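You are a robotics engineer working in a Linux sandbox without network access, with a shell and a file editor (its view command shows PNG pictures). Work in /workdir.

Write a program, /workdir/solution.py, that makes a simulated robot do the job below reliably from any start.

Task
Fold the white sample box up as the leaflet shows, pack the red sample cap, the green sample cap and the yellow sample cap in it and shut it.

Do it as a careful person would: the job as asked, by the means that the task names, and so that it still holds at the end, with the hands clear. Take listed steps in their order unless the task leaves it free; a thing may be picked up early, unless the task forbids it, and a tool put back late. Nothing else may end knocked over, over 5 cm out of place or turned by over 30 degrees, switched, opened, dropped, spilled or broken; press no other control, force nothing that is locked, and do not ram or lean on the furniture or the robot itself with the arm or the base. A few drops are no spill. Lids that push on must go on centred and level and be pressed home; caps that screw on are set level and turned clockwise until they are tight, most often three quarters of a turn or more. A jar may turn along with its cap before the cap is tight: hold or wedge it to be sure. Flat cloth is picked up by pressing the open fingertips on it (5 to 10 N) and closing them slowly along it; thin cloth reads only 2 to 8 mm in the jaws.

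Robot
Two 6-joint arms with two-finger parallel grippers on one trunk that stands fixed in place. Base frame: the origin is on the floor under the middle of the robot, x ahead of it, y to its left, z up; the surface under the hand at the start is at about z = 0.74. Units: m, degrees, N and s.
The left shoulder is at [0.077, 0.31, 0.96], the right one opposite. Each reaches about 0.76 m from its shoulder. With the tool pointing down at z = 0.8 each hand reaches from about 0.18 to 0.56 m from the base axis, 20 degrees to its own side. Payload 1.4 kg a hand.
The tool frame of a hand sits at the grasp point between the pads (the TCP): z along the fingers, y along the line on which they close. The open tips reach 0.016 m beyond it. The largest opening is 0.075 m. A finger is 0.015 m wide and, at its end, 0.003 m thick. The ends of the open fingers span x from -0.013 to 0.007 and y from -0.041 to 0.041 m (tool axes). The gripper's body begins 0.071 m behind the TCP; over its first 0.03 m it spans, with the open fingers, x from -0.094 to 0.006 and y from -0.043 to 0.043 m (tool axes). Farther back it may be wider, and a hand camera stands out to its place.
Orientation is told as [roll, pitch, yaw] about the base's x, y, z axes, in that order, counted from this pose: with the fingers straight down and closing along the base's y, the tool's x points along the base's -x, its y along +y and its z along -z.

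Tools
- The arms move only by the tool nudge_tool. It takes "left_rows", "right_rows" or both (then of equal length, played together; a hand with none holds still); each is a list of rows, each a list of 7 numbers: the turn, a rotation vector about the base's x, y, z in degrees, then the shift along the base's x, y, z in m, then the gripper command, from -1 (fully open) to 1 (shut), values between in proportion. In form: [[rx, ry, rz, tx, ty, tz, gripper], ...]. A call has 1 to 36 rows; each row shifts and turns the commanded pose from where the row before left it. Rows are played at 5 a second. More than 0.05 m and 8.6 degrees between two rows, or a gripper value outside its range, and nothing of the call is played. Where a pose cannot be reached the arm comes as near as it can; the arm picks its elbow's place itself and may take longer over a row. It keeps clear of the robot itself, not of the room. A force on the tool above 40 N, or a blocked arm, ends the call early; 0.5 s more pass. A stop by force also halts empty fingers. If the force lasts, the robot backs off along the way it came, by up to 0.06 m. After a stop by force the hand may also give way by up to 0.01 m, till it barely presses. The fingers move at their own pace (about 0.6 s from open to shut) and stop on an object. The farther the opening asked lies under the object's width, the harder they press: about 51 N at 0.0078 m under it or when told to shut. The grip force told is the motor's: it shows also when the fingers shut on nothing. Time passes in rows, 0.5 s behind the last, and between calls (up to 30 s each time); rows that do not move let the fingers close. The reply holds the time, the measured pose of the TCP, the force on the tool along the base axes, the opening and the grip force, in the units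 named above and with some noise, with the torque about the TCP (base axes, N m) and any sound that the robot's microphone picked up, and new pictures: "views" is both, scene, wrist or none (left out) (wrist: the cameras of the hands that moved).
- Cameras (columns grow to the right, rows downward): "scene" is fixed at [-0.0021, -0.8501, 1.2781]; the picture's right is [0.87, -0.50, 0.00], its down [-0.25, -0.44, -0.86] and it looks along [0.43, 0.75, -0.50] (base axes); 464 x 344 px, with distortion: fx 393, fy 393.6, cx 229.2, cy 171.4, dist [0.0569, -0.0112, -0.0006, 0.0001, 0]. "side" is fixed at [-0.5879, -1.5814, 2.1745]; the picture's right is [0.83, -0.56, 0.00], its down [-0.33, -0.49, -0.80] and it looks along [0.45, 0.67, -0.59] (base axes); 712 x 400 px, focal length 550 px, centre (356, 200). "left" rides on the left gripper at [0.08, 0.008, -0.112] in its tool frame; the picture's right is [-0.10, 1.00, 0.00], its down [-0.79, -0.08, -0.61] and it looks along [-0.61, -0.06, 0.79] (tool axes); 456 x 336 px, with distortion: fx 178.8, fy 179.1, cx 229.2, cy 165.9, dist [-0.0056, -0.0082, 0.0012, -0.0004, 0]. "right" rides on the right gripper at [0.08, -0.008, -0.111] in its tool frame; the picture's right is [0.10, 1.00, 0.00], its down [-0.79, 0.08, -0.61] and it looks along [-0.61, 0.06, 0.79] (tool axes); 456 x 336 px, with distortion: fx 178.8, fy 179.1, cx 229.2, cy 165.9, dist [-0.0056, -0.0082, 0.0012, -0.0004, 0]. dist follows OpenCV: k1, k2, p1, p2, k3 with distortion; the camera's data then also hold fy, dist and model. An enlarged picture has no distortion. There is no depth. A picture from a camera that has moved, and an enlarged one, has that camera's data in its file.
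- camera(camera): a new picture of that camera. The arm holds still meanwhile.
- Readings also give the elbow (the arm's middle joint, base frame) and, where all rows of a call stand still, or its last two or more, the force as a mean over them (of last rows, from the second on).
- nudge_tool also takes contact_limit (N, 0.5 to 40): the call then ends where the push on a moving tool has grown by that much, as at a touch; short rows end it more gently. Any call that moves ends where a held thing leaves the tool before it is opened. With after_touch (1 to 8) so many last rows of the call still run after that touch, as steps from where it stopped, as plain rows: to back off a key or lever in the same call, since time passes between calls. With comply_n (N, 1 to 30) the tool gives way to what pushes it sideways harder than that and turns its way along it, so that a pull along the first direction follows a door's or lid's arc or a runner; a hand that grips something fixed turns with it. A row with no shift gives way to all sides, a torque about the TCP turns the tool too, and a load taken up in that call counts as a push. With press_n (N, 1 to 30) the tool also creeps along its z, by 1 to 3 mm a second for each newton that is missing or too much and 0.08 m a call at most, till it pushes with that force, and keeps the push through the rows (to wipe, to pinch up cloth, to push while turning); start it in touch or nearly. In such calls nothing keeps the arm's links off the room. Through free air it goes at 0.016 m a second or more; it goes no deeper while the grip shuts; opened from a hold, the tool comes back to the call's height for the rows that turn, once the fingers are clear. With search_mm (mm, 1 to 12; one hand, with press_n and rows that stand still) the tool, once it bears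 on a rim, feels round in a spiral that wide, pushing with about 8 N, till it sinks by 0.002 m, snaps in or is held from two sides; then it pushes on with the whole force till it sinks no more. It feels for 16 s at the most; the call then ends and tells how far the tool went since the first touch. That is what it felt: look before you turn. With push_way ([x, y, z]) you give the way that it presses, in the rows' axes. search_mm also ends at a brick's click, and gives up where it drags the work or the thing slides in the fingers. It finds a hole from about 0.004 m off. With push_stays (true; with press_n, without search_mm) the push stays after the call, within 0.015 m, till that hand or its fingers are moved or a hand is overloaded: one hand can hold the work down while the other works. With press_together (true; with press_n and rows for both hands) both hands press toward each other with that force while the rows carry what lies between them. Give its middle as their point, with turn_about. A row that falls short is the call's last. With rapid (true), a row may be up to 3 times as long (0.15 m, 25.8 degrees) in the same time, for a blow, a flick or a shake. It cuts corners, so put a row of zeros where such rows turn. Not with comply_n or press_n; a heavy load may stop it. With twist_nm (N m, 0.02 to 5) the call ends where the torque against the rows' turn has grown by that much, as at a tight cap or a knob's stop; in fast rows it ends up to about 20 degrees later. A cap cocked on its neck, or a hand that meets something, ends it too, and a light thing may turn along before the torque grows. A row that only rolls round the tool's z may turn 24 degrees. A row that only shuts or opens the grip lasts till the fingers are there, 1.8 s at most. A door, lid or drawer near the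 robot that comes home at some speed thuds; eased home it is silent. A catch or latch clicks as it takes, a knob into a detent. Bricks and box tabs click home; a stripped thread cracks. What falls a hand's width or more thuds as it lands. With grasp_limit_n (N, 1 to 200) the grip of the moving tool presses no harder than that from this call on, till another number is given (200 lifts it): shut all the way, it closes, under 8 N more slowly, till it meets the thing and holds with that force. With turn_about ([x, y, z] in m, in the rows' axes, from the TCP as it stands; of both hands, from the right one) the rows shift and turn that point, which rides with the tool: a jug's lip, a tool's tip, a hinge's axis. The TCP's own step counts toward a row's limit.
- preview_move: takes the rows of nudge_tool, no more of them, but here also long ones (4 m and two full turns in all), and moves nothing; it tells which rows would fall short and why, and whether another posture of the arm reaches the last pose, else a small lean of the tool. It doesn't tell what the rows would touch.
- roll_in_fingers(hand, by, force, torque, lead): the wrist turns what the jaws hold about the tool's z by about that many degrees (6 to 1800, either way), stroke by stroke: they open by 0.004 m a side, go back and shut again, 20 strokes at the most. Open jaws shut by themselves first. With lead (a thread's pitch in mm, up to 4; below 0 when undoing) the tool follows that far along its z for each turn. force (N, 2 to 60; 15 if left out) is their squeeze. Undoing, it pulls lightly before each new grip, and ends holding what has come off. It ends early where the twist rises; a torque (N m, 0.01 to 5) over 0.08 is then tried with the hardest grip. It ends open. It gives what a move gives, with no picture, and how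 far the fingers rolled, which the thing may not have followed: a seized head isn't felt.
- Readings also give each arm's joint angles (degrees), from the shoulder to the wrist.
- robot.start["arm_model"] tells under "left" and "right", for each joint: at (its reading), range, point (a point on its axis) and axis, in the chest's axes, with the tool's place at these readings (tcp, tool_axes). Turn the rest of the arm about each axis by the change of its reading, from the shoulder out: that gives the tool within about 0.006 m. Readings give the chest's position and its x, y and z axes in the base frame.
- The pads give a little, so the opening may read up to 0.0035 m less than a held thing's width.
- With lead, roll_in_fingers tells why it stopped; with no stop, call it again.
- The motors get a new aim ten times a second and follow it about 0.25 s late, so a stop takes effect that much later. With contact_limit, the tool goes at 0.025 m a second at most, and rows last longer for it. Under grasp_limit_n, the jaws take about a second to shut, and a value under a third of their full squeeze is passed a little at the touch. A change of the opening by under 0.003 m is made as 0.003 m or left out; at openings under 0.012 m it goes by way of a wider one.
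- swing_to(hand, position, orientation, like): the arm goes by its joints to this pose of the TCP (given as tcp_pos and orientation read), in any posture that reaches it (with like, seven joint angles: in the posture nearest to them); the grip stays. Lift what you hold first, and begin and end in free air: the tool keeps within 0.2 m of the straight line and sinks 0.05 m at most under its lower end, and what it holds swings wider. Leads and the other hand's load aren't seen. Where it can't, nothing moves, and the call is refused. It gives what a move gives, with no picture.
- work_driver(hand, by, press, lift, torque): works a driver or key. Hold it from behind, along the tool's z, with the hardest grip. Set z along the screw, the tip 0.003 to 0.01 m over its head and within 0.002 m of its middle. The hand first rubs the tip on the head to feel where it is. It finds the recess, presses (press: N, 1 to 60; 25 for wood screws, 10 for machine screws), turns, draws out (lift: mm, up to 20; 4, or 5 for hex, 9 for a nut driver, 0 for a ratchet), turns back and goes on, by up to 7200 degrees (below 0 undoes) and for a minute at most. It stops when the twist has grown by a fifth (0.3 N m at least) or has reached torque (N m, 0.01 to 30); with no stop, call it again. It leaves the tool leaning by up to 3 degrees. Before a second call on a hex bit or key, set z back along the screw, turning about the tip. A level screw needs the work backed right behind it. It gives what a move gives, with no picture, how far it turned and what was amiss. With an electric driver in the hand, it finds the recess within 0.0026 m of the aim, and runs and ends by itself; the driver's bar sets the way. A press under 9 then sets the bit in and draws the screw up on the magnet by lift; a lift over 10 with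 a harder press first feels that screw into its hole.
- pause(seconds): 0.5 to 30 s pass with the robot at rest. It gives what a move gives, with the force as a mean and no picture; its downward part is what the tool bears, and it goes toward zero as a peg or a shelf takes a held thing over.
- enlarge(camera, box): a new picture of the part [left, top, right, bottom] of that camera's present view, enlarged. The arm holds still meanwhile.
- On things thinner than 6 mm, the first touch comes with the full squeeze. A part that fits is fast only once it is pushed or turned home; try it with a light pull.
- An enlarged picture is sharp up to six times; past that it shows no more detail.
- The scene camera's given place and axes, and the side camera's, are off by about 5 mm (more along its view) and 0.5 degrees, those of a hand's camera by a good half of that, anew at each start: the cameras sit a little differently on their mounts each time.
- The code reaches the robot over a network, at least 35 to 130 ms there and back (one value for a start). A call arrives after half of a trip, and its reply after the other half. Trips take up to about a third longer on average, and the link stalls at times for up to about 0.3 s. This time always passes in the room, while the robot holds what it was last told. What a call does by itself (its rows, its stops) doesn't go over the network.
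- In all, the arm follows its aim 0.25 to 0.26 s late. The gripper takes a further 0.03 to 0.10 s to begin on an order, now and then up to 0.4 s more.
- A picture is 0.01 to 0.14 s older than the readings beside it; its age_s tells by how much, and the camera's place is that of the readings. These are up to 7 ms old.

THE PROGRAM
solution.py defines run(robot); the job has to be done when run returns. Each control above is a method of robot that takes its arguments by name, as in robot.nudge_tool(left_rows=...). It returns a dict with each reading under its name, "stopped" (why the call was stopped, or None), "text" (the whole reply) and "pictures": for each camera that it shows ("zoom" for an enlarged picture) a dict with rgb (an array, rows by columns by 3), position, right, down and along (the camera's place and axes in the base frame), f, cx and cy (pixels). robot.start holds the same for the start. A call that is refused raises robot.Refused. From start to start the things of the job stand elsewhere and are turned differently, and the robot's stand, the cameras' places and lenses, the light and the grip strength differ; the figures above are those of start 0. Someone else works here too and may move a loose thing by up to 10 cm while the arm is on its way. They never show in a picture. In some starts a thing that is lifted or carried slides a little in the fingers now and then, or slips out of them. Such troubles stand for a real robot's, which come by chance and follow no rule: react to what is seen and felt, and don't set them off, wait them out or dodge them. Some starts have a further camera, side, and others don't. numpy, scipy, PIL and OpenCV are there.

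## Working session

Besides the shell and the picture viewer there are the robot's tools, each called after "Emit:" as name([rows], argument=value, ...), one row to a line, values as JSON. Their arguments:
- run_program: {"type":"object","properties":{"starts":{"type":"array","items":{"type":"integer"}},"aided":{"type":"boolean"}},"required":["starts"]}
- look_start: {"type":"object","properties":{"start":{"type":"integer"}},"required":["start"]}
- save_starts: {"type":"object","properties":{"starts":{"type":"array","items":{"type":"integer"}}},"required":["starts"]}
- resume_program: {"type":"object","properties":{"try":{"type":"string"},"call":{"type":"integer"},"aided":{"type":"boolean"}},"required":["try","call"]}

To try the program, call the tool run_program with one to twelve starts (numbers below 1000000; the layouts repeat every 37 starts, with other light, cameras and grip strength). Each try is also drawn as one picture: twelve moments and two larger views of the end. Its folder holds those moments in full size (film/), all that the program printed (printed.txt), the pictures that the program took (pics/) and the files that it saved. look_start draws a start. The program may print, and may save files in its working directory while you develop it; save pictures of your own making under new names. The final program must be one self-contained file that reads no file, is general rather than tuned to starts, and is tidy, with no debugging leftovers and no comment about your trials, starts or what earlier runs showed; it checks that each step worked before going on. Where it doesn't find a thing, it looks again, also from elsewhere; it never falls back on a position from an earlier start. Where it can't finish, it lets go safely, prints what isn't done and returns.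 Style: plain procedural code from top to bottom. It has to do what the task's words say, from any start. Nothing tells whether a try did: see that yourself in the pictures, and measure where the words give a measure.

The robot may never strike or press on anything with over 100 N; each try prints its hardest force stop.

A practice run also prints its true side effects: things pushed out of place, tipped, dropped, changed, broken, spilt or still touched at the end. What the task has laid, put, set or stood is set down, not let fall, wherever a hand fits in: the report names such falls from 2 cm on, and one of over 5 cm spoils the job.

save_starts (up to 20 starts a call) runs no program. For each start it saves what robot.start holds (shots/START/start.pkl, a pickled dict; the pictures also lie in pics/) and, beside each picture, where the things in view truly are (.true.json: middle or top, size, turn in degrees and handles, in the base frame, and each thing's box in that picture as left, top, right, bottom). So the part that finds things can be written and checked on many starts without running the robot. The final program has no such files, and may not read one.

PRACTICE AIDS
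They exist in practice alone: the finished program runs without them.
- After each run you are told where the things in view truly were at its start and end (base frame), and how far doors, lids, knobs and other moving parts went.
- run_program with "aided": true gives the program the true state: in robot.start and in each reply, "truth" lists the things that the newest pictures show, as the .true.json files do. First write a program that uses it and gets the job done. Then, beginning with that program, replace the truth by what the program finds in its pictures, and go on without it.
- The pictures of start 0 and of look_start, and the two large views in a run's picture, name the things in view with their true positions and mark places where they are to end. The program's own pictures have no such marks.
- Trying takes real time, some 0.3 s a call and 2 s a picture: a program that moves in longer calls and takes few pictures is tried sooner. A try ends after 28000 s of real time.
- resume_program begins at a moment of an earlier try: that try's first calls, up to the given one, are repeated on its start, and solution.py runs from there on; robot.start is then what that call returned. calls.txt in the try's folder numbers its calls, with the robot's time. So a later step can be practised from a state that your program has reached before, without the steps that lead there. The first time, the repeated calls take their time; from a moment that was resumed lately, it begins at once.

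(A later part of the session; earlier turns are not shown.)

```bash
cd /workdir; cat src/d_table.py
```

```text
# ---------------------------------------------------------------- the table, and moving things about on it

LEANS, FAR_LEANS = (-8, 0, 7, 13, 19, 25), (31, 37, 41, 44, 46, 48, 50, 52)


def overlook(h, y, far=False):
    a = from_table(vec(410, y, 190), pointing(180, (-22, 0))) if far else from_table(vec(270, y, 205), POINTING_DOWN)
    travel(h, a._replace(w=75))
    return take_view(h)


def find_box(views):
    """Fit the box in the views where it was last known, or else wherever it is."""
    may_have_moved(12, 4)
    for yaws in (None, np.arange(0, 360, 5)):
        for view in views:
            if absorb(view) if yaws is None else search(view, yaws):
                return sum(absorb(v) for v in views if v is not view) + 1
    return 0


def placed(polygons, B):
    return draw([apply(B, P) for P in polygons], GRID[0, 0], GRID.shape[:2]) > 0


def near(point, mm):
    return norm(GRID - point[:2], axis=-1) < mm


def value_at(image, P):
    return sample(image, (P[..., :2] - GRID[0, 0])[..., ::-1] / CELL)


def distance_to(mask):
    return cv2.distanceTransform((mask == 0).astype(np.uint8), cv2.DIST_L2, 5) * CELL


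def see_caps(views):
    """Take each cap's place from the view that shows it best; the colours that were seen."""
    seen = []
    for colour in COLOURS:
        middle, share = max((find_cap(view, colour) for view in views), key=lambda found: found[1])
        if share > 0.45:
            S.caps[colour] = middle
            seen.append(colour)
    return seen


def survey():
    """Find the box, the caps, the table's edges and where it is bare."""
    views = [make_view(h, S.robot.start['pictures'][h]) for h in HANDS[::-1]]
    for far in (False, True):
        views += [overlook(h, y, far) for h, y in (('left', 330), ('right', -80), ('right', -330), ('left', 80))]
        if not find_box(views):
            continue
        card = placed(card_corners(S.angle), box_frame())
        bare = grown(card, 10) | (sum(from_above(view, view.brown) for view in views) > 0.5)
        bare = cv2.morphologyEx(bare.astype(np.uint8), cv2.MORPH_OPEN, np.ones((3, 3), np.uint8))
        labels = cv2.connectedComponents(bare)[1]
        S.bare = labels == np.median(labels[card])
        front_face = np.median(GRID_X[S.bare.argmax(0)][S.bare.sum(0) > 30])
        S.edge = front_face + 10 + 0.12 * max(front_face - 190, 0)
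        S.right_end = np.median(GRID_Y[S.bare.argmax(1)][S.bare.sum(1) > 100])
        if len(see_caps(views)) == len(COLOURS):
            break
    else:
        raise Failed('the box and the three caps were not all found')
    for middle in S.caps.values():
        S.bare |= near(middle, 52) & (GRID[..., 0] > S.edge)
    things = ~S.bare & (np.abs(GRID[..., 0] - S.edge - 160) < 145) & (GRID[..., 1] > 100)
    things = cv2.morphologyEx(things.astype(np.uint8), cv2.MORPH_OPEN, np.ones((5, 5), np.uint8))
    choose_spots(GRID_Y[things.any(0).argmax()])


def choose_spots(left_end):
    """Where the box is worked on. The near side lies either well on the table or well over its edge."""
    x = max(402, S.edge + 168) if S.edge < 258 else max(385, S.edge + 78)
    y = np.clip(S.right_end + 375, -175, -125)
    S.tray_spot, S.front_spot, S.packing_spot = vec(x, y, 180), vec(x, -115, 180), vec(x, -15, 180)
    S.lid_spot = vec(x, np.clip(left_end - 190, -15, 30), 180)


def is_at(spot, mm, degrees):
    return norm(S.estimate[:2] - spot[:2]) < mm and abs(wrap(S.estimate[2] - spot[2])) < degrees


def between(a, b, t):
    """A pose of the card on its way from a to b, turning about its middle."""
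    middle = 80 * Y
    yaw = a[2] + t * wrap(b[2] - a[2])
    p = (1 - t) * apply(flat_frame(*a), middle) + t * apply(flat_frame(*b), middle) - rot(yaw * Z) @ middle
    return vec(*p[:2], yaw)


def stations(goal):
    """The poses by which the card gets to a goal; a wide turn is made over the table's front edge."""
    start = S.estimate[:3].copy()
    turn = wrap(goal[2] - start[2])
    if abs(turn) < 60:
        return [start, goal]
    pivot = vec(max(310, S.edge + 65), -170)
    yaws = start[2] + np.linspace(0, turn, int(abs(turn) / 40) + 2)[:-1]
    return [start] + [vec(*(pivot - rot(yaw * Z) @ (80 * Y))[:2], yaw) for yaw in yaws] + [goal]


def needed_room():
    """Where no cap's middle may be: on the card's way to the spot for folding, and where the hands work there."""
    poses = stations(S.tray_spot)
    room = np.zeros(GRID.shape[:2], bool)
    for a, b in zip(poses, poses[1:]):
        for t in np.linspace(0, 1, 8):
            room |= placed(card_corners(S.angle), flat_frame(*between(a, b, t)))
    lanes = [np.array([(-x, y, 0), (x, y, 0), (x, 400, 0), (-x, 400, 0)]) for x, y in ((205, -200), (130, -262))]
    return grown(room, CAP_RADIUS + 15) | placed(lanes, flat_frame(*S.front_spot))


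def from_shoulder(h, P):
    return norm(P[..., :2] - S.arm[h].points[0][:2], axis=-1)


def toward_shoulder(h, P, turn=0, lean=0):
    """An orientation in the base frame with the camera toward the shoulder, turned from there, leaning its way."""
    d = S.arm[h].points[0][:2] - P[:2]
    return rot((np.degrees(np.arctan2(d[1], d[0])) + turn) * Z) @ pointing(0, (lean, 0))


def drag_points(a, b):
    """A point of the card for each hand that lies flat on the table and within reach at both poses."""
    F = panel_frames(S.angle)
    P = np.array([(x, y, 3) for x in np.arange(-120, 121, 20) for y in np.arange(-180, 341, 20)], float)
    flat = [(P[:, :2] @ p.normals.T < p.offsets - 8).all(1) for n, p in CARD.items() if F[n][2, 2] > 0.998]
    P = P[np.any(flat, 0)]
    if len(flat) < len(CARD):
        P = P[(np.abs(P[:, 0]) < 25) & (np.abs(np.abs(P[:, 1]) - 91) > 45)]
    ends = np.array([apply(flat_frame(*pose), P) for pose in (a, b)])
    off = ((ends[..., 0] < S.edge + 25) | (ends[..., 1] < S.right_end + 25)).any(0)
    cost = {}
    for h in HANDS:
        far = from_shoulder(h, ends)
        cost[h] = (np.maximum(far - 470, 0) + 2 * np.maximum(260 - far, 0)).max(0) + 1000 * (off | (far > 640).any(0))
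    apart = norm(P[:, None] - P, axis=-1)
    beside = (ends[:, :, None, 1] - ends[:, None, :, 1]).min(0)
    total = (cost['left'][:, None] + cost['right'] + 0.3 * np.maximum(330 - apart, 0)
             + 3 * np.maximum(180 - apart, 0) + 3 * np.maximum(130 - beside, 0))
    i, j = np.unravel_index(total.argmin(), total.shape)
    if total[i, j] > 500:
        raise Failed('the hands cannot reach the card to move it')
    return {'left': P[i], 'right': P[j]}


def drag(goal, force=7):
    """Slide the card over the table under a fingertip of each hand."""
    points, poses = drag_points(S.estimate[:3], goal), {}
    for h in HANDS:
        release(h)
    for h, P in points.items():
        ends = np.array([apply(flat_frame(*pose), P) for pose in (S.estimate[:3], goal)])
        lean = np.interp(from_shoulder(h, ends).max(), [440, 640], [0, 32])
        poses[h] = toward_shoulder(h, ends.mean(0), 0, lean)
    for h in HANDS[::-1]:
        hold(h, points[h], box_frame()[:3, :3].T @ poses[h], force)
    start, goals = S.estimate[:3].copy(), {h: [] for h in HANDS}
    ways = {h: apply(flat_frame(*goal), P) - apply(flat_frame(*start), P) for h, P in points.items()}
    for t in np.linspace(0, 1, int(max(map(norm, ways.values())) / 10) + 2):
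        S.estimate[:3] = between(start, goal, t)
        B = box_frame()[:3, :3].T
        for h in HANDS:
            S.holding[h] = Aim(points[h], B @ poses[h], F=force * (0.35 * B @ unit(ways[h]) - Z))
            goals[h].append(command(h, S.holding[h]))
    may_have_moved(8, 2)
    play(goals, wait=1)
    for h in HANDS:
        learn(h, S.holding[h], 0.8)
    play({h: [command(h, S.holding[h])] for h in HANDS}, step=6, wait=1)
    for h in HANDS:
        forget(h)
    aims, S.holding = S.holding, dict.fromkeys(HANDS)
    for part in (lambda a: a._replace(F=-force * Z), lambda a: shifted(a, 0), lambda a: shifted(a, 90 * Z)):
        play({h: [command(h, part(a))] for h, a in aims.items()})
    look('right')


def carry(goal):
    """Slide the folded tray by its front wall."""
    park('right')
    release('left')
    for lean in range(10, 31, 4):
        a = Aim(vec(0, -88.3, 30), pointing(0, (lean, -3)), 36)
        if in_reach('left', shifted(a, 60 * Z)) and in_reach('left', a):
            break
    travel('left', shifted(a, 60 * Z))
    look('left')
    settle('left', shifted(a, 40 * Z))
    move('left', a, wait=1)
    a = a._replace(w=0)
    move('left', a, wait=5, grasp_limit_n=20)
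    if not 4 < opening('left') < 16:
        raise Mishap('the front wall is not in the jaws')
    start, goals = S.estimate[:3].copy(), []
    for t in np.linspace(0, 1, 8)[1:]:
        S.estimate[:3] = start + t * vec(*(goal - start)[:2], wrap(goal[2] - start[2]))
        goals.append(command('left', a._replace(F=-Z)))
    may_have_moved(5, 3)
    play({'left': goals}, step=15, wait=1)
    settle('left', a)
    a = a._replace(w=36)
    move('left', a, wait=3, grasp_limit_n=200)
    move('left', shifted(a, 70 * Z))
    look('left')


def obstacles(but):
    """Distances to all that stands on the table but one cap, and to what is taller than a cap."""
    tall = cv2.morphologyEx((~S.bare & (GRID[..., 0] > S.edge + 10)).astype(np.uint8), cv2.MORPH_OPEN, np.ones((3, 3), np.uint8))
    tall = (tall > 0) | placed([P for P in card_corners(S.angle) if P[:, 2].max() > 25], box_frame())
    caps = [near(middle, CAP_RADIUS) for colour, middle in S.caps.items() if colour != but]
    return distance_to(np.any(caps + [tall], 0)), distance_to(tall)


def cap_grip(colour, middle, floor, lean):
    """The aim round a cap at that place with the most room for the hand, and that room.

    At the end of the arm's reach the cap is taken short of its middle.
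    """
    low, tall = obstacles(colour)
    best, most = None, -np.inf
    for turn in sorted(range(-110, 111, 10), key=abs):
        R = toward_shoulder('left', middle, turn, lean)
        a = from_table(vec(*middle, floor + 7 + (lean / 16) ** 2) + 2 * max(lean - 44, 0) * unit(R[:, 0] * [1, 1, 0]), R)
        P = apply(wanted_pose(a), np.vstack([finger_points(72), CAMERA_BODY])) - S.estimate[3] * Z
        room = min(value_at(low, P[P[:, 2] < 32]).min(), value_at(tall, P[P[:, 2] < 64]).min(), trunk_gap(a) - 22, 22)
        room -= 2 * max(5 - room, 0) + abs(turn) / 15
        if room > most and in_reach('left', a) and in_reach('left', shifted(a, 75 * Z)):
            best, most = a, room
    return best, most


def best_lean(colour, goal, floor, leans):
    """A cap is taken and set down with the same lean, so that it stays level. None if no lean reaches both places."""
    rooms = [sum(cap_grip(colour, *place, lean)[1] for place in ((S.caps[colour], 0), (goal, floor)))
             - abs(lean - 8) / 5 - 3 * max(lean - 44, 0) for lean in leans]
    return leans[np.argmax(rooms)] if np.isfinite(max(rooms)) else None


def see_cap(colour, a):
    """Where a cap is now, seen with the left hand from this aim or else from above the table."""
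    travel('left', a)
    if colour in see_caps([take_view('left')]):
        return S.caps[colour]
    for y, far in ((S.caps[colour][1], False), (300, False), (60, True), (260, True), (-60, False)):
        if colour in see_caps([overlook('left', np.clip(y, -60, 380), far)]):
            return S.caps[colour]
    raise Mishap('the %s cap is nowhere to be seen' % colour)


def take_cap(colour, place, leans):
    """Bring the hand over a cap until the cap is seen where the hand is, and grip it. Gives the hand's lean."""
    park('right')
    release('left')
    for _ in range(5):
        planned, lean = S.caps[colour], best_lean(colour, *place(), leans)
        if lean is None:
            return None
        a = cap_grip(colour, planned, 0, lean)[0]._replace(w=75)
        seen = see_cap(colour, shifted(a, 70 * Z))
        if norm(seen - planned) < 12:
            a = shifted(a, box_frame()[:3, :3].T @ vec(*(seen - planned)))
            settle('left', shifted(a, 32 * Z))
            see_caps([take_view('left')])
            if norm(S.caps[colour] - seen) < 7:
                break
    else:
        raise Mishap('the %s cap is not where it was seen' % colour)
    move('left', a, step=10, wait=1)
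    move('left', a._replace(w=0), wait=6, grasp_limit_n=12)
    if not holds_cap():
        raise Mishap('the %s cap is not in the jaws' % colour)
    return lean


def holds_cap():
    return 46 < opening('left') < 63 and S.sent['left'][1] == 0


def bring_cap(colour, goal, floor, lean, height):
    """Carry the cap in the left hand at that height to above a place; gives the aim for setting it down."""
    a = cap_grip(colour, goal, floor, lean)[0]
    if a is None:
        raise Mishap('the place for the %s cap is out of reach' % colour)
    travel('left', shifted(a, height * Z), clear=height)
    return a


def move_cap(colour, place, height, leans, into_box=False):
    """Move a cap to the place that `place()` gives. After a mishap on the way it is put back. False if out of reach."""
    lean = take_cap(colour, place, leans)
    if lean is None:
        return False
    here, origin = Aim(where('left'), hand_in_box('left')[:3, :3]), S.caps[colour]
    goal, floor = place()
    try:
        move('left', shifted(here, height * Z), step=15)
        a = bring_cap(colour, goal, floor, lean, height)
        if into_box:
            look('left')
            before, goal = goal, place()[0]
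            if norm(goal - before) > 20:
                raise Mishap('the box has been moved')
            a = bring_cap(colour, goal, floor, lean, height)
    except Mishap:
        S.caps[colour] = origin
        if holds_cap():
            set_down(bring_cap(colour, origin, 0, lean, height), height)
        raise
    S.caps[colour] = goal
    set_down(a, height)
    return True


def set_down(a, height):
    settle('left', shifted(a, max(32, height - 25) * Z))
    settle('left', shifted(a, 8 * Z), times=1, step=10)
    move('left', a._replace(F=-Z), step=4, wait=1)
    a = a._replace(w=70)
    move('left', a, wait=3, grasp_limit_n=200)
    move('left', shifted(a, 75 * Z), step=15)
    glance('left')


def caps_in_the_way():
    room = needed_room()
    return [colour for colour, middle in S.caps.items() if value_at(room, middle) > 0.5]


def put_aside(colour):
    def place():
        gap = np.minimum(obstacles(colour)[0], GRID[..., 0] - S.edge + 15) - CAP_RADIUS
        far = from_shoulder('left', GRID)
        cost = (0.1 * norm(GRID - S.caps[colour], axis=-1) - np.minimum(gap, 35) + 10 * np.maximum(12 - gap, 0)
                + 0.5 * np.maximum(far - 480, 0) + np.maximum(270 - far, 0) + 1000 * (grown(needed_room(), 12) | ~S.bare))
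        if cost.min() > 200:
            raise Failed('there is no room to put the %s cap aside' % colour)
        return GRID[np.unravel_index(cost.argmin(), cost.shape)], 0

    if not move_cap(colour, place, 40, LEANS + FAR_LEANS):
        raise Mishap('the %s cap is out of reach' % colour)
```

```bash
cd /workdir; cat src/e_fold.py
```

```text
# ---------------------------------------------------------------- folding the tray

def outward(name):
    return vec(*-CARD[name].normals[0])


def known(*names):
    return not any(n in S.unknown for n in names)


def pinch(name, C, L, R0, level, top):
    """Pin the card behind a flat panel's hinge with one fingertip, pinch the panel's edge and tilt it up."""
    h, d, w = 'right', outward(name), 75

    def aim(x, z, tilt, w, force=0, jaws=None, share=0.):
        R = rot(tilt * np.cross(d, Z)) @ R0
        tip = fingertip(R, -d, w)
        at = tip * [1, 1 - 2 * share, 1]
        return Aim(C + x * d + z * Z + R @ (at - tip), R, w if jaws is None else jaws, -force * Z, at)

    x = L + 6 - w
    travel(h, aim(x, 70, level, w))
    look(h)
    settle(h, aim(x, 13, level, w), step=25)
    move(h, aim(x, 3, level, w, 2, share=0.5), step=3, wait=1)
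    move(h, aim(x, 3, level, w, 21, share=0.3), wait=1)
    expect(name, 10, anywhere=(0, 40))
    move(h, aim(x, 3, level, w, 21, 0, 0.3), wait=7, grasp_limit_n=14)
    w = opening(h)
    x = (where(h, fingertip(R0, -d, w)) - C) @ d
    forget(h)
    move(h, *[aim(x, 3, tilt, w, 21, 0) for tilt in np.linspace(-1, top, 9)], step=30, turn=5, wait=1)
    move(h, aim(x, 3, top, 75, 6), step=40, wait=1)
    move(h, aim(x - 4, 12, top, 75), aim(x - 4, 30, 10, 75), aim(x + 50, 85, 0, 75), grasp_limit_n=200)
    may_have_moved(8, 3)
    inspect(h)
    return w


def crease(name, C, L, R, top):
    """Pinch a panel until its edge stays off the table. Where the pinning fingertip slid, it gets more of the load."""
    level = -2.3
    for _ in range(4):
        if S.angle[name] >= 9 or overhangs(name, C, L):
            return
        park('left')
        release('right')
        level += 1.3 if pinch(name, C, L, R, level, top) < L + 9 else -0.8
    if S.angle[name] < 9:
        raise Mishap('a panel does not come up')


def overhangs(name, C, L):
    return apply(box_frame(), C + L * outward(name))[0] < S.edge


def can_be_lifted(name, C, L):
    """A panel's edge has to stand well out over the table's, or lie well on the table and clear of the robot."""
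    x = apply(box_frame(), C + L * outward(name))[0]
    return x < S.edge - 12 or x > max(S.edge + 16, 252) or S.angle[name] > 25


def push_over(h, name, C, L, R, w, end, push, presses=(), dwell=0):
    """Lift a panel by its edge with one finger's pad, fold it over to `end` and press the fold down.

    Once the panel is well up, the push slants toward the fingertip that holds the card, lest the card turn about it.
    """
    d, r = outward(name), L - 10
    at, along = fingertip(R, d, w), np.cross(Z, d)
    slant = np.clip((S.holding[other(h)].P - C) @ along / 200, -0.3, 0.3) * along

    def aim(x, z, F=vec()):
        return Aim(C + x * d + z * Z, R, w, F, at)

    def by_edge(angle, under, off=0., F=vec()):
        c, s = cos_sin(angle)
        return aim(L * c + 3 * s - 0.75 + off + under * R[:, 2] @ d, L * s - under, F)

    def arc(angle):
        c, s = cos_sin(angle)
        if angle > 90:
            F = np.interp(angle, [60, 160], [32, 39]) * push / r * (c * Z + s * (slant - d))
            return aim(r * c + 3 * s, 3 + r * s - 3 * c, F)
        F = np.interp(angle, [start, start + 12, 40, 60, 85], [-1, 1, 1.5, 1.5, 0]) * Z
        F += np.interp(angle, [60, 75], [1, 0.8]) * push * (np.clip((angle - 55) / 20, 0, 1) * slant - d)
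        return by_edge(angle, np.interp(angle, [55, 75, 90], [12, 14, 9]), 0, F)

    c, s = cos_sin(S.angle[name])
    travel(h, aim(L * c + 12, max(80, L * s + 25)))
    look(h)
    start, (c, s) = min(S.angle[name], 27), cos_sin(S.angle[name])
    move(h, aim(L * c + 10, L * s + 12))
    settle(h, aim(L * c + 7, max(6, L * s - 10)), step=12)
    expect(name, 0.57 * end, anywhere=(0, 130))
    if L * s < 42:
        angle = np.degrees(np.arctan2(s, c))
        under = 12 if overhangs(name, C, L) else min(12, L * s + 2)
        move(h, by_edge(angle, under, 6, -Z), step=4, wait=1)
        move(h, by_edge(angle, under, 0, -push * d - Z), step=12, wait=1)
        move(h, *map(arc, np.linspace(angle, 62, 11)[1:]), wait=1)
    trace(h, [arc(a) for a in np.linspace(end, 76, int((end - 76) / 14) + 1)[::-1] if cos_sin(a)[0] < c], gain=0.5, most=30)
    forget(h)
    for force in presses:
        z = max((where(h, at) - C)[2] - 5, 6)
        move(h, aim(2 - r, z, -force * (Z + 0.15 * d)), step=15, wait=1)
    if dwell:
        call('pause', seconds=dwell)
    back = [aim(r * c + 3, r * s + 6) for c, s in zip(*cos_sin(np.linspace(160 if presses else end, 90, 5)))]
    move(h, *back, aim(15, r + 5), aim(20, 90))


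def side_hand(s, y_left, y_right):
    """The hand that folds a panel on that side of the card, and its orientation; the other one holds the card down."""
    if s > 0:
        if not S.holding['right']:
            park('left')
        hold('right', vec(0, y_right, 3), pointing(0, (0, 25)), 25)
        return 'left', pointing(270, (0, -20), (13, 0))
    release('right')
    hold('left', vec(32, y_left, 3), pointing(0, (12, -29)), 20)
    return 'right', pointing(90, (0, 20), (-8, 0))


def fold_side(s, effort):
    name, C, L = ('side', s), vec(86.4 * s, 50), 51.6
    go_to(S.tray_spot, 25, 8, lambda: can_be_lifted(name, C, L))
    crease(name, C, L, pointing(90, (0, 10)), 27)
    h, R = side_hand(s, -52, 52)
    for t in (1, -1):
        expect(('ear', s, t), S.angle['ear', s, t], 1)
    push_over(h, name, C * [1, -s, 1], L, R, 75, 135, 5.5, (11, 19, 27 + effort), 2 + 4 * effort)
    expect(name, 90, anywhere=(0, 130))
    for t in (1, -1):
        expect(('ear', s, t), -39, anywhere=(-70, 30))
    inspect(h)


def finger_points(w):
    return np.vstack([A[:4] * t + A[4:] * (1 - t) for A in hand_parts(w)[:4] for t in np.linspace(0, 1, 8)])


def ear_hand(s, t):
    """The hand that works at a corner of the tray and its orientation there; the other one holds the floor down."""
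    go_to(S.tray_spot if t > 0 else S.front_spot, 28, 10)
    if t > 0:
        release('right')
        hold('left', vec(35, -52, 3), pointing(0, (12, -28)))
        return 'right', pointing(295, (0, 20))
    if not S.holding['right']:
        park('left')
    hold('right', vec(0, 30, 3), pointing(0, (0, 20)))
    return 'left', pointing(45, (0, -20)) if s > 0 else pointing(55, (18, -25))


def fold_ear(s, t, effort):
    """Sweep an ear round with the shut fingers, till it lies nearly against its side."""
    name, (h, upright) = ('ear', s, t), ear_hand(s, t)

    def aim(angle, more=0., force=0.):
        fingers = (finger_points(0) - TIP) @ R.T
        side = 90 - 13 * np.clip(angle / 90 - 1, 0, 1) ** 1.5
        F = panel_frames({**S.angle, ('side', s): side, name: angle})[name]
        off = (fingers[fingers[:, 2] < 22] @ F[:3, 2]).max() + more
        return Aim(apply(F, (117 * s, np.interp(angle, [-40, 30], [124, 134]) * t, -off)), R, 0, force * F[:3, 2])

    R = upright
    for _ in range(2):
        a = aim(S.angle[name], 12)
        R = eased(h, a._replace(R=upright), [a.P + 45 * Z], 21)
    travel(h, shifted(aim(S.angle[name], 12), 45 * Z))
    expect(name, S.angle[name], 6)
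    look(h)
    start = S.angle[name]
    settle(h, shifted(aim(start, 12), 33 * Z), times=1)
    move(h, aim(start, 12))
    expect(name, 90, anywhere=(-60, 130))
    expect(('side', s), 80, 8)
    angles = [*np.linspace(178, start + 10, int((178 - start) / 25) + 1)[::-1], 178]
    trace(h, [aim(a, 0, np.interp(a, [-40, 178], [0.3, 1.8 + 0.4 * effort])) for a in angles], most=30)
    if effort:
        call('pause', seconds=3 * effort)
    forget(h)
    move(h, *map(aim, np.linspace(158, 80, 4)), shifted(aim(75), 55 * Z))
    inspect(h)


def stand_side(s, effort):
    """Push a side that leans outward upright."""
    h, R = ear_hand(s, -1)
    out = Aim(vec(118 * s, -60 if s > 0 else -75, 38), R)
    travel(h, shifted(out, 50 * Z))
    expect(('side', s), 91, 5)
    move(h, out, Aim(out.P - (26 + 5 * effort) * s * X, R, F=-2.5 * s * X), wait=1)
    move(h, out, shifted(out, 55 * Z))
    look(h)


def crease_inner(effort):
    go_to(S.tray_spot, 30, 10)
    crease('inner', vec(45, -149.6), 50.4, pointing(0), 33)
    move('right', Aim(vec(0, -100, 120), pointing(0, (0, 20))), step=30)


def raise_front(effort):
    """Lift the front wall by the edge of the inner wall, so that it stays half up."""
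    h, R, L = ear_hand(1, -1)[0], pointing(0, (10, 0), (0, -12)), 104
    at = fingertip(R, -Y, 60)

    def aim(y, z, F=vec()):
        return Aim(vec(0, -91.6 - y, z), R, 60, F, at)

    def arc(angle):
        c, s = cos_sin(angle)
        F = 2.4 * min(1, (angle - 7) / 15) * vec(0, s, c) + np.interp(angle, [20, 60], [4, 0]) * vec(0, c, -s)
        return aim(L * c, L * s - np.interp(angle, [7, 45, 100], [10, 12, 25]), F)

    travel(h, aim(L + 10, 70))
    look(h)
    settle(h, aim(L + 9, 4), step=15)
    move(h, aim(L, 3, 4 * Y), step=12, wait=1)
    expect('front', 42, anywhere=(0, 80))
    expect('top', 2, 5)
    expect('inner', 15, 6)
    for first, last in ((7, 35), (35, 65), (65, 95)):
        move(h, *map(arc, np.linspace(first, last, 5)[1:]), wait=1)
        learn(h, arc(last), most=30)
    forget(h)
    move(h, aim(70, 75), aim(90, 75), aim(100, 115))
    inspect(h)


def roll_front(effort):
    """Push the front wall upright with one finger, roll the inner wall over it with the other, and work the tabs home."""
    h = ear_hand(1, -1)[0]

    def aim(y, z, lean, w, forward=0., up=0.):
        R = pointing(0, (15, 0), (0, -lean))
        return Aim(vec(0, y, z), R, w, vec(0, forward, up), fingertip(R, Y, w))

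    def arc(angle):
        (c, s), force = cos_sin(angle), np.interp(angle, [40, 60, 92], [0, 2.5, 4])
        return aim(-91.6 - 38 * c - 3 * s, 2 + 38 * s - 3 * c, np.interp(angle, [30, 90], [45, 60]), 0, force * s, force * c)

    travel(h, aim(-165, 110, 18, 0))
    look(h)
    move(h, aim(-195, 90, 45, 0), aim(-180, 40, 45, 0))
    settle(h, aim(-140, 18, 45, 0), times=1)
    expect('front', 52, anywhere=(20, 100))
    expect('top', 50, 15)
    expect('inner', 55, 20)
    over = [(-95, 52, 62, 19, 3.2, 1.5), (-86, 68, 62, 34, 2.6, 1.5), (-76, 82, 62, 50, 2.2, 1), (-68, 87, 60, 56, 2.2, -1),
            (-60, 81, 53, 58, 2.5, -2.5), (-55, 72, 45, 57, 2.7, -3.2), (-52, 62, 36, 54, 2.8, -3.7),
            (-51, 53, 27, 50, 3, -3.8), (-52, 44, 18, 46, 3.5, -3.5)]
    trace(h, [*map(arc, (45, 60, 75, 88)), *(aim(*p) for p in over)], most=50)
    move(h, aim(-55, 34, 10, 43, 2, -3.5), step=10)
    for force in (3, 6, 9, 12):
        move(h, aim(-57, 20, 3, 40, 0, -force), step=10, wait=1)
        if where(h)[2] < 25:
            break
    forget(h)
    clicks = S.clicks
    for squeeze in (25, 14, 35):
        move(h, aim(-80, 18, 0, 12, 0, -2)._replace(w=0), steady=False, step=4, wait=5, grasp_limit_n=squeeze)
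        for lean in (-8, 10, -10, 10, -12, 8, -15, 0):
            if S.clicks == clicks:
                move(h, aim(-86, 15, lean, 0, 0, -2), steady=False, turn=4, wait=1)
        if S.clicks > clicks:
            break
        move(h, aim(-77, 15, 0, 20, 0, -4), steady=False, wait=3)
    move(h, aim(-72, 18, 0, 32), steady=False, wait=2, grasp_limit_n=200)
    move(h, aim(-72, 100, 0, 32))
    if S.clicks > clicks:
        expect_locked(2)
    inspect(h)


def expect_locked(doubt):
    for name, angle in (('front', 89.5), ('top', 82), ('inner', 97), (('side', 1), 90.5), (('side', -1), 90.5),
                        (('ear', 1, -1), 90), (('ear', -1, -1), 90)):
        expect(name, angle, doubt)


def front_locked():
    """Unless its tabs hold it, the front wall springs halfway back."""
    return known('front') and S.angle['front'] > 80


def go_to(spot, mm, degrees, suits=lambda: True):
    """See to it that the box is at a spot, with no cap where the hands work."""
    if not front_locked():
        for colour in caps_in_the_way():
            put_aside(colour)
    for moves_left in (3, 2, 1, 0):
        if is_at(spot, mm, degrees) and suits():
            return
        if moves_left and front_locked():
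            carry(spot)
        elif moves_left:
            for goal in stations(spot)[1:]:
                drag(goal)
    raise Mishap('the box did not get to its place')
```

```bash
cd /workdir; cat src/f_lid.py src/z_run.py; cat dev/build.py dev/hook.py dev/lg.sh dev/sm.sh dev/x6.py dev/x7.py dev/x8.py
```

```text
# ---------------------------------------------------------------- packing, and the lid

PLACES = (vec(0, 42), vec(-36, -20), vec(36, -20))


def in_box(colour):
    return apply(inv(box_frame()), vec(*S.caps[colour]))[:2]


def is_packed(colour):
    x, y = in_box(colour)
    return abs(x) < 46 and -42 < y < 60


def pack(colour, effort):
    def place():
        others = [in_box(c) for c in COLOURS if c != colour]
        P = max(PLACES, key=lambda P: min(62, *norm(P[:2] - others, axis=1)))
        return apply(box_frame(), P)[:2], 3

    go_to(S.packing_spot, 35, 15)
    if not move_cap(colour, place, 72, LEANS, into_box=True):
        put_aside(colour)


def fold_wing(s, effort):
    name, C, L = ('wing', s), vec(82 * s, 276), 43.5
    go_to(S.lid_spot, 25, 8, lambda: can_be_lifted(name, C, L))
    crease(name, C, L, pointing(90, (0, 10)), 25)
    h, R = side_hand(s, 174, 306)
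    push_over(h, name, vec(82, 208) if s > 0 else C, L, R, 75, 160, 4.5, (7 + 2 * effort,), 1 + 3 * effort)
    inspect(h)


def fold_flap(effort):
    C, L = vec(0, 316), 43
    go_to(S.lid_spot, 30, 10)
    crease('flap', C, L, pointing(0), 25)
    release('right')
    travel('right', Aim(vec(0, 340, 110), pointing(0, (0, 8)), 35))
    hold('left', vec(5, 188, 3), pointing(0, (12, -34)), 16)
    push_over('right', 'flap', C, L, pointing(0, (0, 8)), 35, 125 + 10 * effort, 4.8)
    inspect('right')


def across(angle):
    return vec(0, *cos_sin(angle))


def on_lid(angle, along, off=0.):
    """A point along the lid, and off its inner face, when back wall and lid together have turned by that angle."""
    return vec(0, 91.6, 1.5) + 51 * across(min(90, 0.84 * angle)) + along * across(angle) + off * across(angle + 90)


def lid_angle():
    return S.angle['back'] + S.angle['lid']


def steady_tray():
    """Rest the left hand's fingers on the front wall, out of the lid's way."""
    a = Aim(vec(0, -85, 55), pointing(90, (0, -43)), at=vec(-18, 0, 3))
    release('left')
    travel('left', shifted(a, 50 * Z))
    look('left')
    settle('left', shifted(a, 10 * Z))
    move('left', a._replace(F=-2 * Z), step=4, wait=1)
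    move('left', a._replace(F=vec(0, 1.5, -11)), step=15, wait=1)


def lift_lid(effort):
    """Raise the lid by its flap, so that it stays off the table."""
    def aim(angle, w=0, force=0.):
        R = pointing(0, (min(25, 0.6 * angle), 0), (0, 90 - 0.8 * angle - S.angle['flap']))
        return Aim(on_lid(angle, 173.4) + 24 * across(angle + S.angle['flap']), R, w, force * across(angle + 90))

    start = lid_angle()
    travel('right', shifted(aim(start, 36), 55 * Z))
    look('right')
    settle('right', shifted(aim(start, 36), 35 * across(start + S.angle['flap'])), times=1)
    move('right', aim(start, 36), wait=1)
    move('right', aim(start), wait=5, grasp_limit_n=12)
    if not 0.3 < opening('right') < 9:
        raise Mishap('the flap is not in the jaws')
    expect('back', 10, anywhere=(0, 60))
    expect('lid', 3, anywhere=(-20, 40))
    move('right', *[aim(a, 0, 0.7) for a in np.linspace(start, 55, 9)[1:]], wait=15)
    move('right', *map(aim, (44, 33, 22)), wait=1)
    move('right', aim(22, 40), wait=2, grasp_limit_n=200)
    move('right', shifted(aim(22, 40), 45 * across(22 + S.angle['flap'])))
    inspect('right')


def swing_lid():
    """Push the lid over from behind; the hand opens as it goes, so that one finger stays behind the back wall.

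    A lid that is creased already would set its wings on the ears, so then the back wall is pushed upright first.
    """
    def aim(angle):
        R, w = pointing(0, (0, np.interp(angle, [50, 110], [45, 25]))), np.interp(angle, [55, 110], [0, 54])
        along = np.interp(angle, [50, 120], [150, 48])
        P = on_lid(angle, along, -4) if angle > 45 else on_lid(angle, 173.4) - 45 * across(45) - 5 * across(135)
        way = across(angle + 90 if angle < 120 else np.interp(angle, [120, 140], [235, 265]))
        return Aim(P, R, w, np.interp(angle, [0, 90, 180], [40, 120, 190]) / along * way, fingertip(R, -Y, w))

    def low(y, z, lean, w, forward=0., down=0.):
        R = pointing(0, (0, lean))
        return Aim(vec(0, y, z), R, w, vec(0, -forward, -down), fingertip(R, -Y, w))

    edge = Aim(vec(0, 316), pointing(0, (0, 45)))
    travel('right', shifted(edge, vec(0, 45, 72)))
    if S.angle['lid'] > 30:
        settle('right', low(185, 48, 48, 0))
        path = [low(*step) for step in ((131, 50, 48, 0), (111, 56, 46, 0, 1.5), (90, 61, 42, 0, 2.5, 0.5),
                                        (73, 72, 34, 30, 3, 1), (60, 77, 28, 54, 2.5, 2))] + [aim(154)]
    else:
        settle('right', shifted(edge, vec(0, 20, 6.5)))
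        move('right', shifted(edge, vec(0, -20, 5.5)), step=10, wait=1)
        path = [aim(angle) for angle in (25, 45, 65, 85, 103, 120, 133, 145, 154)]
    expect('back', 50, anywhere=(0, 100))
    expect('lid', 50, anywhere=(-10, 100))
    trace('right', path, gain=0.6, most=30, limit=20)
    forget('right')
    move('right', aim(154)._replace(P=where('right', aim(154).at), F=-4 * Z), wait=1)


def tuck():
    """Lay a finger flat against the flap to bend it in, and lower the lid with the other; the right hand backs the box."""
    def aim(angle, along, tilt, forward=0., down=0.):
        R = pointing(0, (8, 0), (0, min(180 - angle - tilt, 8)))
        return Aim(on_lid(angle, along, -2), R, 75, forward * across(angle + 180) - down * Z, fingertip(R, Y, 75))

    def behind(force):
        return Aim(vec(0, 95.5, 44), pointing(0, (0, 40)), F=-force * Y)

    forget('left')
    before = where('right')
    move('left', *[Aim(vec(0, y, z), pointing(90, (0, -43)), at=vec(6, 0, 16)) for y, z in ((-66, 63), (-66, 70), (-140, 80))])
    travel('left', shifted(aim(128, 140, 20), vec(0, -170, 40)))
    S.estimate[:2] += box_frame()[:2, :2] @ (where('right') - before)[:2]
    move('left', shifted(aim(128, 140, 20), 35 * Z))
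    settle('left', aim(128, 140, 20))
    move('left', aim(138, 138, 20), aim(148, 135, 20, 0, 0.5), aim(157, 132, 20, 0, 1), step=10, wait=1)
    forget('right')
    move('right', shifted(behind(0), vec(0, 18, 46)), shifted(behind(0), 15 * Y))
    settle('right', shifted(behind(0), 9 * Y), times=1)
    for *step, back in ((157, 128, 20, 0.5, 1, 1.5), (157, 110, 20, 3, 1, 3.5), (157, 95, 20, 6, 1.5, 6),
                        (163, 95, 20, 6, 1.5, 6), (168.5, 95, 20, 6, 2, 6), (168.5, 99, 18, 1.5, 2, 2.5),
                        (170, 107, 8, 0, 2, 1.5), (174, 116, 0, 0, 2, 0.5), (178.5, 120, -8, 0, 3, 0)):
        play({'left': [command('left', aim(*step))], 'right': [command('right', behind(back))]}, step=10, wait=1)
    move('right', shifted(behind(0), vec(0, 35, 8)), shifted(behind(0), vec(0, 70, 20)))
    call('pause', seconds=4)
    move('left', aim(177, 120, -8), aim(173, 120, -8), step=4, wait=1)
    move('left', aim(160, 130, 12), shifted(aim(160, 130, 12), vec(0, -110, 50)))
    may_have_moved(10, 2)


def see_lid():
    """A shut box shows no cap and has the outline of one; a lid whose flap or wings stay outside springs open."""
    park('right')
    a = Aim(vec(15, -90, 165), pointing(0), 75)
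    travel('left', a._replace(R=eased('left', a)))
    view = take_view('left')
    S.unknown.clear()
    for name, angle, doubt in (('back', 88, 2), ('lid', 90, 4), ('flap', 88, 0)):
        expect(name, angle, doubt)
    if see_caps([view]) or not absorb(view, 0.75):
        expect('back', 48, anywhere=(0, 100))
        expect('lid', 40, anywhere=(-10, 100))
        expect('flap', 55, 10)
        inspect('left')


def shut_lid(effort):
    go_to(S.lid_spot, 30, 10)
    steady_tray()
    if lid_angle() < 8:
        lift_lid(effort)
    swing_lid()
    tuck()
    see_lid()


# ---------------------------------------------------------------- the job

def begin(robot):
    S.__dict__.clear()
    S.robot, S.reading, S.clicks = robot, robot.start, 0
    S.arm = {h: arm_model(robot.start, h) for h in HANDS}
    S.sent = {h: (read_pose(h), 75) for h in HANDS}
    S.bias = {h: np.zeros(6) for h in HANDS}
    S.holding, S.held_at, S.lost = dict.fromkeys(HANDS), None, dict.fromkeys(HANDS, False)
    S.mount, S.mounts_seen = {}, {h: [] for h in HANDS}
    S.estimate = np.r_[400, 0, 180, TABLE_Z, np.zeros(48)].astype(float)
    S.cov = np.diag(np.r_[100, 100, 30, 6, ARM_SPREAD, ARM_SPREAD] ** 2)
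    S.angle, S.doubt, S.unknown = dict.fromkeys(HINGES, 0.), dict.fromkeys(HINGES, 0.), {}
    S.edge, S.caps = 0, {}


def recover():
    """Free both hands and see afresh where the box and the caps are."""
    back_off()
    y = S.estimate[1]
    views = [overlook('left', 330), overlook('right', np.clip(y - 60, -330, -80)), overlook('right', -380),
             overlook('left', np.clip(y + 150, 0, 200))]
    if not find_box(views):
        raise Mishap('the box is not seen')
    see_caps(views)


def achieve(what, done, action, *arguments, tries=5, needed=True):
    """Do a step, with more effort each time, until its result is seen."""
    upset = False
    for effort in range(tries + 1):
        try:
            if upset:
                recover()
            upset = False
            if done():
                return
            if effort < tries:
                action(*arguments, min(effort, 2))
        except Mishap as trouble:
            print('Trouble before %s: %s' % (what, trouble))
            upset = True
    if needed or upset:
        raise Failed('could not see to it that ' + what)


def folded(name, least):
    return lambda: known(name) and S.angle[name] >= least


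def clear_caps():
    achieve('the caps are out of the way', lambda: not caps_in_the_way(), lambda _: put_aside(caps_in_the_way()[0]), tries=8)


def do_job():
    survey()
    clear_caps()
    achieve('the card lies where it is folded', lambda: is_at(S.tray_spot, 12, 4), lambda _: go_to(S.tray_spot, 12, 4))
    for s in (1, -1):
        achieve('a side is up', folded(('side', s), 87.5), fold_side, s)
    for s in (-1, 1):
        achieve('a back ear is in', folded(('ear', s, 1), 78), fold_ear, s, 1)
    achieve('the inner wall is off the table', folded('inner', 9), crease_inner)
    for s in (-1, 1):
        achieve('a front ear is in', folded(('ear', s, -1), 84), fold_ear, s, -1)
    for s in (1, -1):
        achieve('a side is upright', folded(('side', s), 85), stand_side, s, tries=2, needed=False)
    achieve('the front wall is up', folded('front', 30), raise_front)
    achieve('the tabs are locked', front_locked, roll_front)
    expect_locked(0)
    achieve('the tray stands by the caps', lambda: is_at(S.packing_spot, 25, 10), lambda _: go_to(S.packing_spot, 25, 10))
    for colour in COLOURS:
        achieve('the %s cap is packed' % colour, lambda: is_packed(colour), pack, colour, tries=6)
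    for s in (1, -1):
        achieve('a wing is up', folded(('wing', s), 90), fold_wing, s)
    achieve('the flap is up', folded('flap', 48), fold_flap)
    achieve('the lid is shut', lambda: known('back', 'lid') and lid_angle() > 173, shut_lid, tries=4)


def run(robot):
    begin(robot)
    try:
        do_job()
        print('The box is folded, packed and shut.')
    except (Failed, Mishap) as trouble:
        print('The job is not finished:', trouble)
    back_off()
"""build.py [final] | [last=N] [from=RUN:STEP|RUN:vCALL] [quiet] [extra=file]"""
import sys,glob,pickle
src=''.join(open(f).read() for f in sorted(glob.glob('/workdir/src/*.py')))
A=dict((a.split('=')+[1])[:2] for a in sys.argv[1:])
if 'final' not in A:
    run,step=A.get('from',':0').split(':')
    if run:
        run=glob.glob('/workdir/runs/'+(run.replace('.','_start') if '.' in run else run+'*'))[0].split('/')[-1]
        if step[0]=='v': print('resume',run,'call',step[1:]); step='-'+step[1:]
        else: print('resume',run,'call',pickle.load(open('/workdir/runs/%s/ck.pkl'%run,'rb'))[int(step)]['n'])
    src+='\nFROM_RUN,FROM_STEP,LAST_STEP,VERBOSE=%r,%s,%s,%s\n'%(run,step,A.get('last',99),'quiet' not in A)+open('/workdir/dev/hook.py').read()
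    if 'extra' in A: src+=open(A['extra']).read()
compile(src,'solution.py','exec'); open('/workdir/solution.py','w').write(src)


# ================================================================ DEV HOOK (not part of the final program)
import pickle as _pk, sys as _sys, time as _time, os as _os, traceback as _tb
np.set_printoptions(suppress=True, linewidth=220)
D = SimpleNamespace(n=0, truth=None, log=open('log.txt', 'w'), ck={}, views=[], step=0, rows=[])
def P_(*a): print(*a); L_(*a)
def L_(*a): print(*a, file=D.log); D.log.flush()
_SHORT = {('side', 1): 'rs', ('side', -1): 'ls', ('ear', 1, -1): 'rfe', ('ear', 1, 1): 'rbe', ('ear', -1, -1): 'lfe', ('ear', -1, 1): 'lbe',
          'front': 'fw', 'top': 'wt', 'inner': 'iw', 'back': 'bw', 'lid': 'l', 'flap': 'lf', ('wing', 1): 'rlw', ('wing', -1): 'llw'}
def _truth(r):
    if 'truth' not in r: return None
    L = r['truth'] if isinstance(r['truth'], list) else r['truth']['things']
    return {''.join(w[0] for w in t['name'].replace('white sample box', '').split()) if 'white sample box' in t['name'] else t['name']: t for t in L}
def _stack():
    return '/'.join(f.name for f in _tb.extract_stack()[:-2] if f.name in globals() and f.name[0] != '_' and f.name not in ('run', 'do_job', 'achieve', 'call', 'play', 'move'))
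_call = call
def call(name, **kw):
    r = _call(name, **kw); D.n += 1
    D.rows.append((D.n, name, _stack(), {k: v for k, v in kw.items()}, {k: v for k, v in r.items() if k not in ('pictures', 'text', 'truth')}, S.estimate.copy(), dict(S.angle), dict(S.sent)))
    if 'truth' in r: D.truth = _truth(r)
    if r.get('stopped'): L_('#%d STOP' % D.n, _stack(), r['stopped'][:90])
    for k in r:
        if 'heard' in k: (L_ if 'click' in r[k] else P_)('#%d HEARD' % D.n, _stack(), r[k])
        if 'reach' in k: L_('#%d REACH' % D.n, _stack(), k[:50], str(r[k])[:110])
    if name == 'swing_to': L_('  #%d SWING' % D.n, _stack(), kw['hand'][0], ((np.array(r[kw['hand'] + '_tcp_pos']) - kw['position']) * 1000).round(0))
    if name == 'nudge_tool':
        L_('  #%d' % D.n, _stack(), *['%s %s w%.0f F%s' % (h[0], where(h).round(0), opening(h), (np.array(r[h + '_contact_force']) @ box_frame()[:3, :3]).round(0)) for h in HANDS if h + '_rows' in kw])
    return r
_learn = learn
def learn(h, a, *k, **kw):
    L_('     lag', h[0], (a.P - where(h, a.at)).round(1), 'aim', a.P.round(0)); return _learn(h, a, *k, **kw)
def state(T=None):
    out = 'box %.0f,%.0f,%.0f' % (*S.estimate[:2], S.estimate[2] % 360)
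    if T and '' in T: out += ' (%.0f,%.0f,%.0f)' % (*np.array(T['']['centre'][:2]) * 1000, T['']['yaw'] % 360)
    for n, k in _SHORT.items():
        t = T.get(k, {}).get('now') if T else None
        if abs(S.angle[n]) > 1 or n in S.unknown or (t is not None and abs(t) > 1):
            out += ' %s=%.0f%s%s' % (k, S.angle[n], '?' * (n in S.unknown), '' if t is None or abs(t - S.angle[n]) < 2.5 else '(%.0f)' % t)
    return out
_make_view = make_view
def make_view(h, picture):
    v = _make_view(h, picture); v.truth = D.truth; v.n = D.n; v.picture = picture; v.reading = {k: x for k, x in S.reading.items() if k not in ('pictures', 'text', 'truth')}
    D.views.append(dict(n=D.n, h=h, picture={k: x for k, x in picture.items() if k != 'rgb'} | dict(png=cv2.imencode('.png', picture['rgb'])[1]), reading=v.reading, truth=D.truth, stack=_stack(), S=_snap())); return v
_best_fit = best_fit
def best_fit(*a, **k):
    D.fit = _best_fit(*a, **k); return D.fit
_absorb = absorb
def absorb(view, *a):
    ok = _absorb(view, *a); L_('#%d SEE' % view.n, view.h[0], _stack(), 'ok' if ok else 'NO', '%d/%.2f' % (D.fit.hits, D.fit.share), state(view.truth)); return ok
_see_caps = see_caps
def see_caps(views):
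    seen = _see_caps(views); T = views[-1].truth or {}
    L_('#%d CAPS' % D.n, *['%s %s%s' % (c, S.caps[c].round(0), (np.array(T[c + ' sample cap']['centre'][:2]) * 1000).round(0) if c + ' sample cap' in T else '') for c in seen]); return seen
def _snap(): return _pk.dumps({k: v for k, v in S.__dict__.items() if k not in ('robot', 'reading', 'holding', 'bare')} | dict(holding={h: a and tuple(a) for h, a in S.holding.items()}))
_achieve = achieve
def achieve(what, done, action, *a, **k):
    D.step += 1
    if D.step < FROM_STEP: return
    if D.step > LAST_STEP: raise SystemExit
    D.ck[D.step] = dict(n=D.n, S=_snap(), bare=S.bare, reading={k: x for k, x in S.reading.items() if k not in ('pictures', 'text', 'truth')})
    n = D.n; L_('==== step', D.step, 'call', D.n, what); count = [0]
    def act(*x): count[0] += 1; return action(*x)
    try: _achieve(what, done, act, *a, **k)
    finally:
        L_('%d@%d %s x%d:' % (D.step, n, what, count[0]), state(D.truth))
        if VERBOSE: print('%d@%d %s x%d:' % (D.step, n, what, count[0]), state(D.truth))
        elif count[0] > 1: print('%d@%d x%d' % (D.step, n, count[0]))
_survey = survey
def survey():
    if FROM_STEP: return
    _survey(); (P_ if VERBOSE else L_)('edge %.0f right %.0f' % (S.edge, S.right_end), S.tray_spot, S.lid_spot, state(D.truth), {c: m.round(0).tolist() for c, m in S.caps.items()})
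_begin = begin
def begin(robot):
    if not FROM_STEP:
        D.truth = _truth(robot.start); return _begin(robot)
    k = _pk.load(open('/workdir/runs/%s/ck.pkl' % FROM_RUN, 'rb')); D.ck = {i: v for i, v in k.items() if i < FROM_STEP or FROM_STEP < 0}
    k = k[FROM_STEP] if FROM_STEP > 0 else dict([v for v in _pk.load(open('/workdir/runs/%s/views.pkl' % FROM_RUN, 'rb')) if v['n'] == -FROM_STEP][0], bare=k[max(k)]['bare'])
    S.__dict__.update(_pk.loads(k['S'])); S.holding = {h: a and Aim(*a) for h, a in S.holding.items()}
    S.robot, S.reading, S.bare, D.n = robot, k['reading'], k['bare'], k['n']
    S.__dict__.setdefault('lost', dict.fromkeys(HANDS, True)); S.__dict__.setdefault('front_spot', vec(S.tray_spot[0], -115, 180))
_run = run
def run(robot):
    try: _run(robot)
    except SystemExit: pass
    finally:
        _pk.dump(D.ck, open('ck.pkl', 'wb')); _pk.dump(D.rows, open('rows.pkl', 'wb')); _pk.dump(D.views, open('views.pkl', 'wb'))
        P_('calls', D.n, 'clock', S.reading['clock'])
import builtins; _print = builtins.print
def print(*a, **k):
    if not k and str(a[0])[:7] in ('Trouble', 'While b', 'The job'): a = ('#%d' % D.n, ' '.join(map(str, a))[:130]); _print(*a, file=D.log)
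    _print(*a, **k)
def T_(tag=''):
    call('camera', camera='scene'); P_(tag, ' '.join('%s%s F%s' % (h[0], where(h).round(0), (np.array(S.reading[h + '_contact_force']) @ box_frame()[:3, :3]).round(0)) for h in HANDS).replace('. ', ' ').replace('.]', ']').replace('  ', ' ').replace('  ', ' '),
       '(%.0f,%.0f,%.1f)' % (*np.array(D.truth['']['centre'][:2]) * 1000, D.truth['']['yaw'] % 360), *['%s=%.0f' % (k, D.truth[k]['now']) for k in _SHORT.values() if k in D.truth and abs(D.truth[k].get('now', 0)) > 1])
#!/bin/bash
# lg.sh RUN[.START] from to [grep]: log lines between two call numbers
r=${1/./_start}; [[ $1 == *.* ]] || r="$r*"
awk -v a=$2 -v b=$3 '{ if (match($0,/#[0-9]+/)) n=substr($0,RSTART+1,RLENGTH-1)+0; if (n>=a && n<=b) print }' /workdir/runs/$r/log.txt | grep -E "${4:-.}" | sed -E 's/  */ /g; s/\. / /g; s/\.\]/]/g; s/\[ /[/g; s/-0([] ])/0\1/g; s/[a-z_]+\/([a-z_]+\/[a-z_]+\/[a-z_]+)/\1/; s/hand out of reach, approached as far as the a?//' | cut -c1-${W:-150}
#!/bin/bash
# sm.sh RUN: one line per start: steps with more than one action, troubles, last state
for d in /workdir/runs/$1*; do echo "== $(basename $d): $(grep -E '^[0-9]+@' $d/log.txt | sed -E 's/^([0-9]+)@([0-9]+) .* x([0-9]+):.*/\1@\2x\3/' | grep -v 'x[01]$' | tr '\n' ' ')"; grep -E '^[0-9]+@' $d/log.txt | tail -1 | cut -c1-260; done
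_play0 = play
def play(*a, **k):
    _play0(*a, **k)
    st=_stack()
    if st.endswith('roll_front') and where('left')[2] < 42 and where('left')[1] > -100:
        call('camera', camera='scene'); T=D.truth
        P_('#%d' % D.n, where('left').round(0), 'w%.1f' % opening('left'), 'F', (np.array(S.reading['left_contact_force']) @ box_frame()[:3, :3]).round(0), *['%.0f' % T[k]['now'] if k in T else '-' for k in ('fw','wt','iw','ls')], 'click' * (S.clicks > D.c0))
_rf = roll_front
def roll_front(e):
    D.c0 = S.clicks; _rf(e); raise SystemExit
_play0 = play
def show(tag=''):
    call('camera', camera='scene'); T=D.truth
    P_('#%d%s' % (D.n, tag), *['%s%s w%.0f F%s' % (h[0], where(h)[1:].round(0), opening(h), (np.array(S.reading[h + '_contact_force']) @ box_frame()[:3, :3])[1:].round(0)) for h in HANDS],
       '|', *['%.1f' % T[k]['now'] if k in T else '-' for k in ('bw','l','lf','rlw','llw')], 'y%.0f' % (T['']['centre'][1] * 1000) if '' in T else '')
def play(*a, **k):
    _play0(*a, **k)
    if 'tuck' in _stack() and 'travel' not in _stack() and "look" not in _stack() and "park" not in _stack(): show()
_tuck = tuck
def tuck():
    show(); _tuck()
    for t in (1,):
        call('pause', seconds=t); show(' +%ds' % t)
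_play0 = play
def show(tag=''):
    call('camera', camera='scene'); T=D.truth
    P_('#%d%s' % (D.n, tag), *['%s%s w%.0f F%s' % (h[0], where(h)[1:].round(0), opening(h), (np.array(S.reading[h + '_contact_force']) @ box_frame()[:3, :3])[1:].round(0)) for h in HANDS],
       '|', *['%.0f' % T[k]['now'] if k in T else '-' for k in ('bw','l','lf','rbe')], 'y%.0f' % (T['']['centre'][1] * 1000) if '' in T else '')
def play(*a, **k):
    _play0(*a, **k)
    if _stack().endswith(('swing_lid/trace','swing_lid','tuck')): show()
def do_job():
    inspect('left'); shut_lid(1)
```

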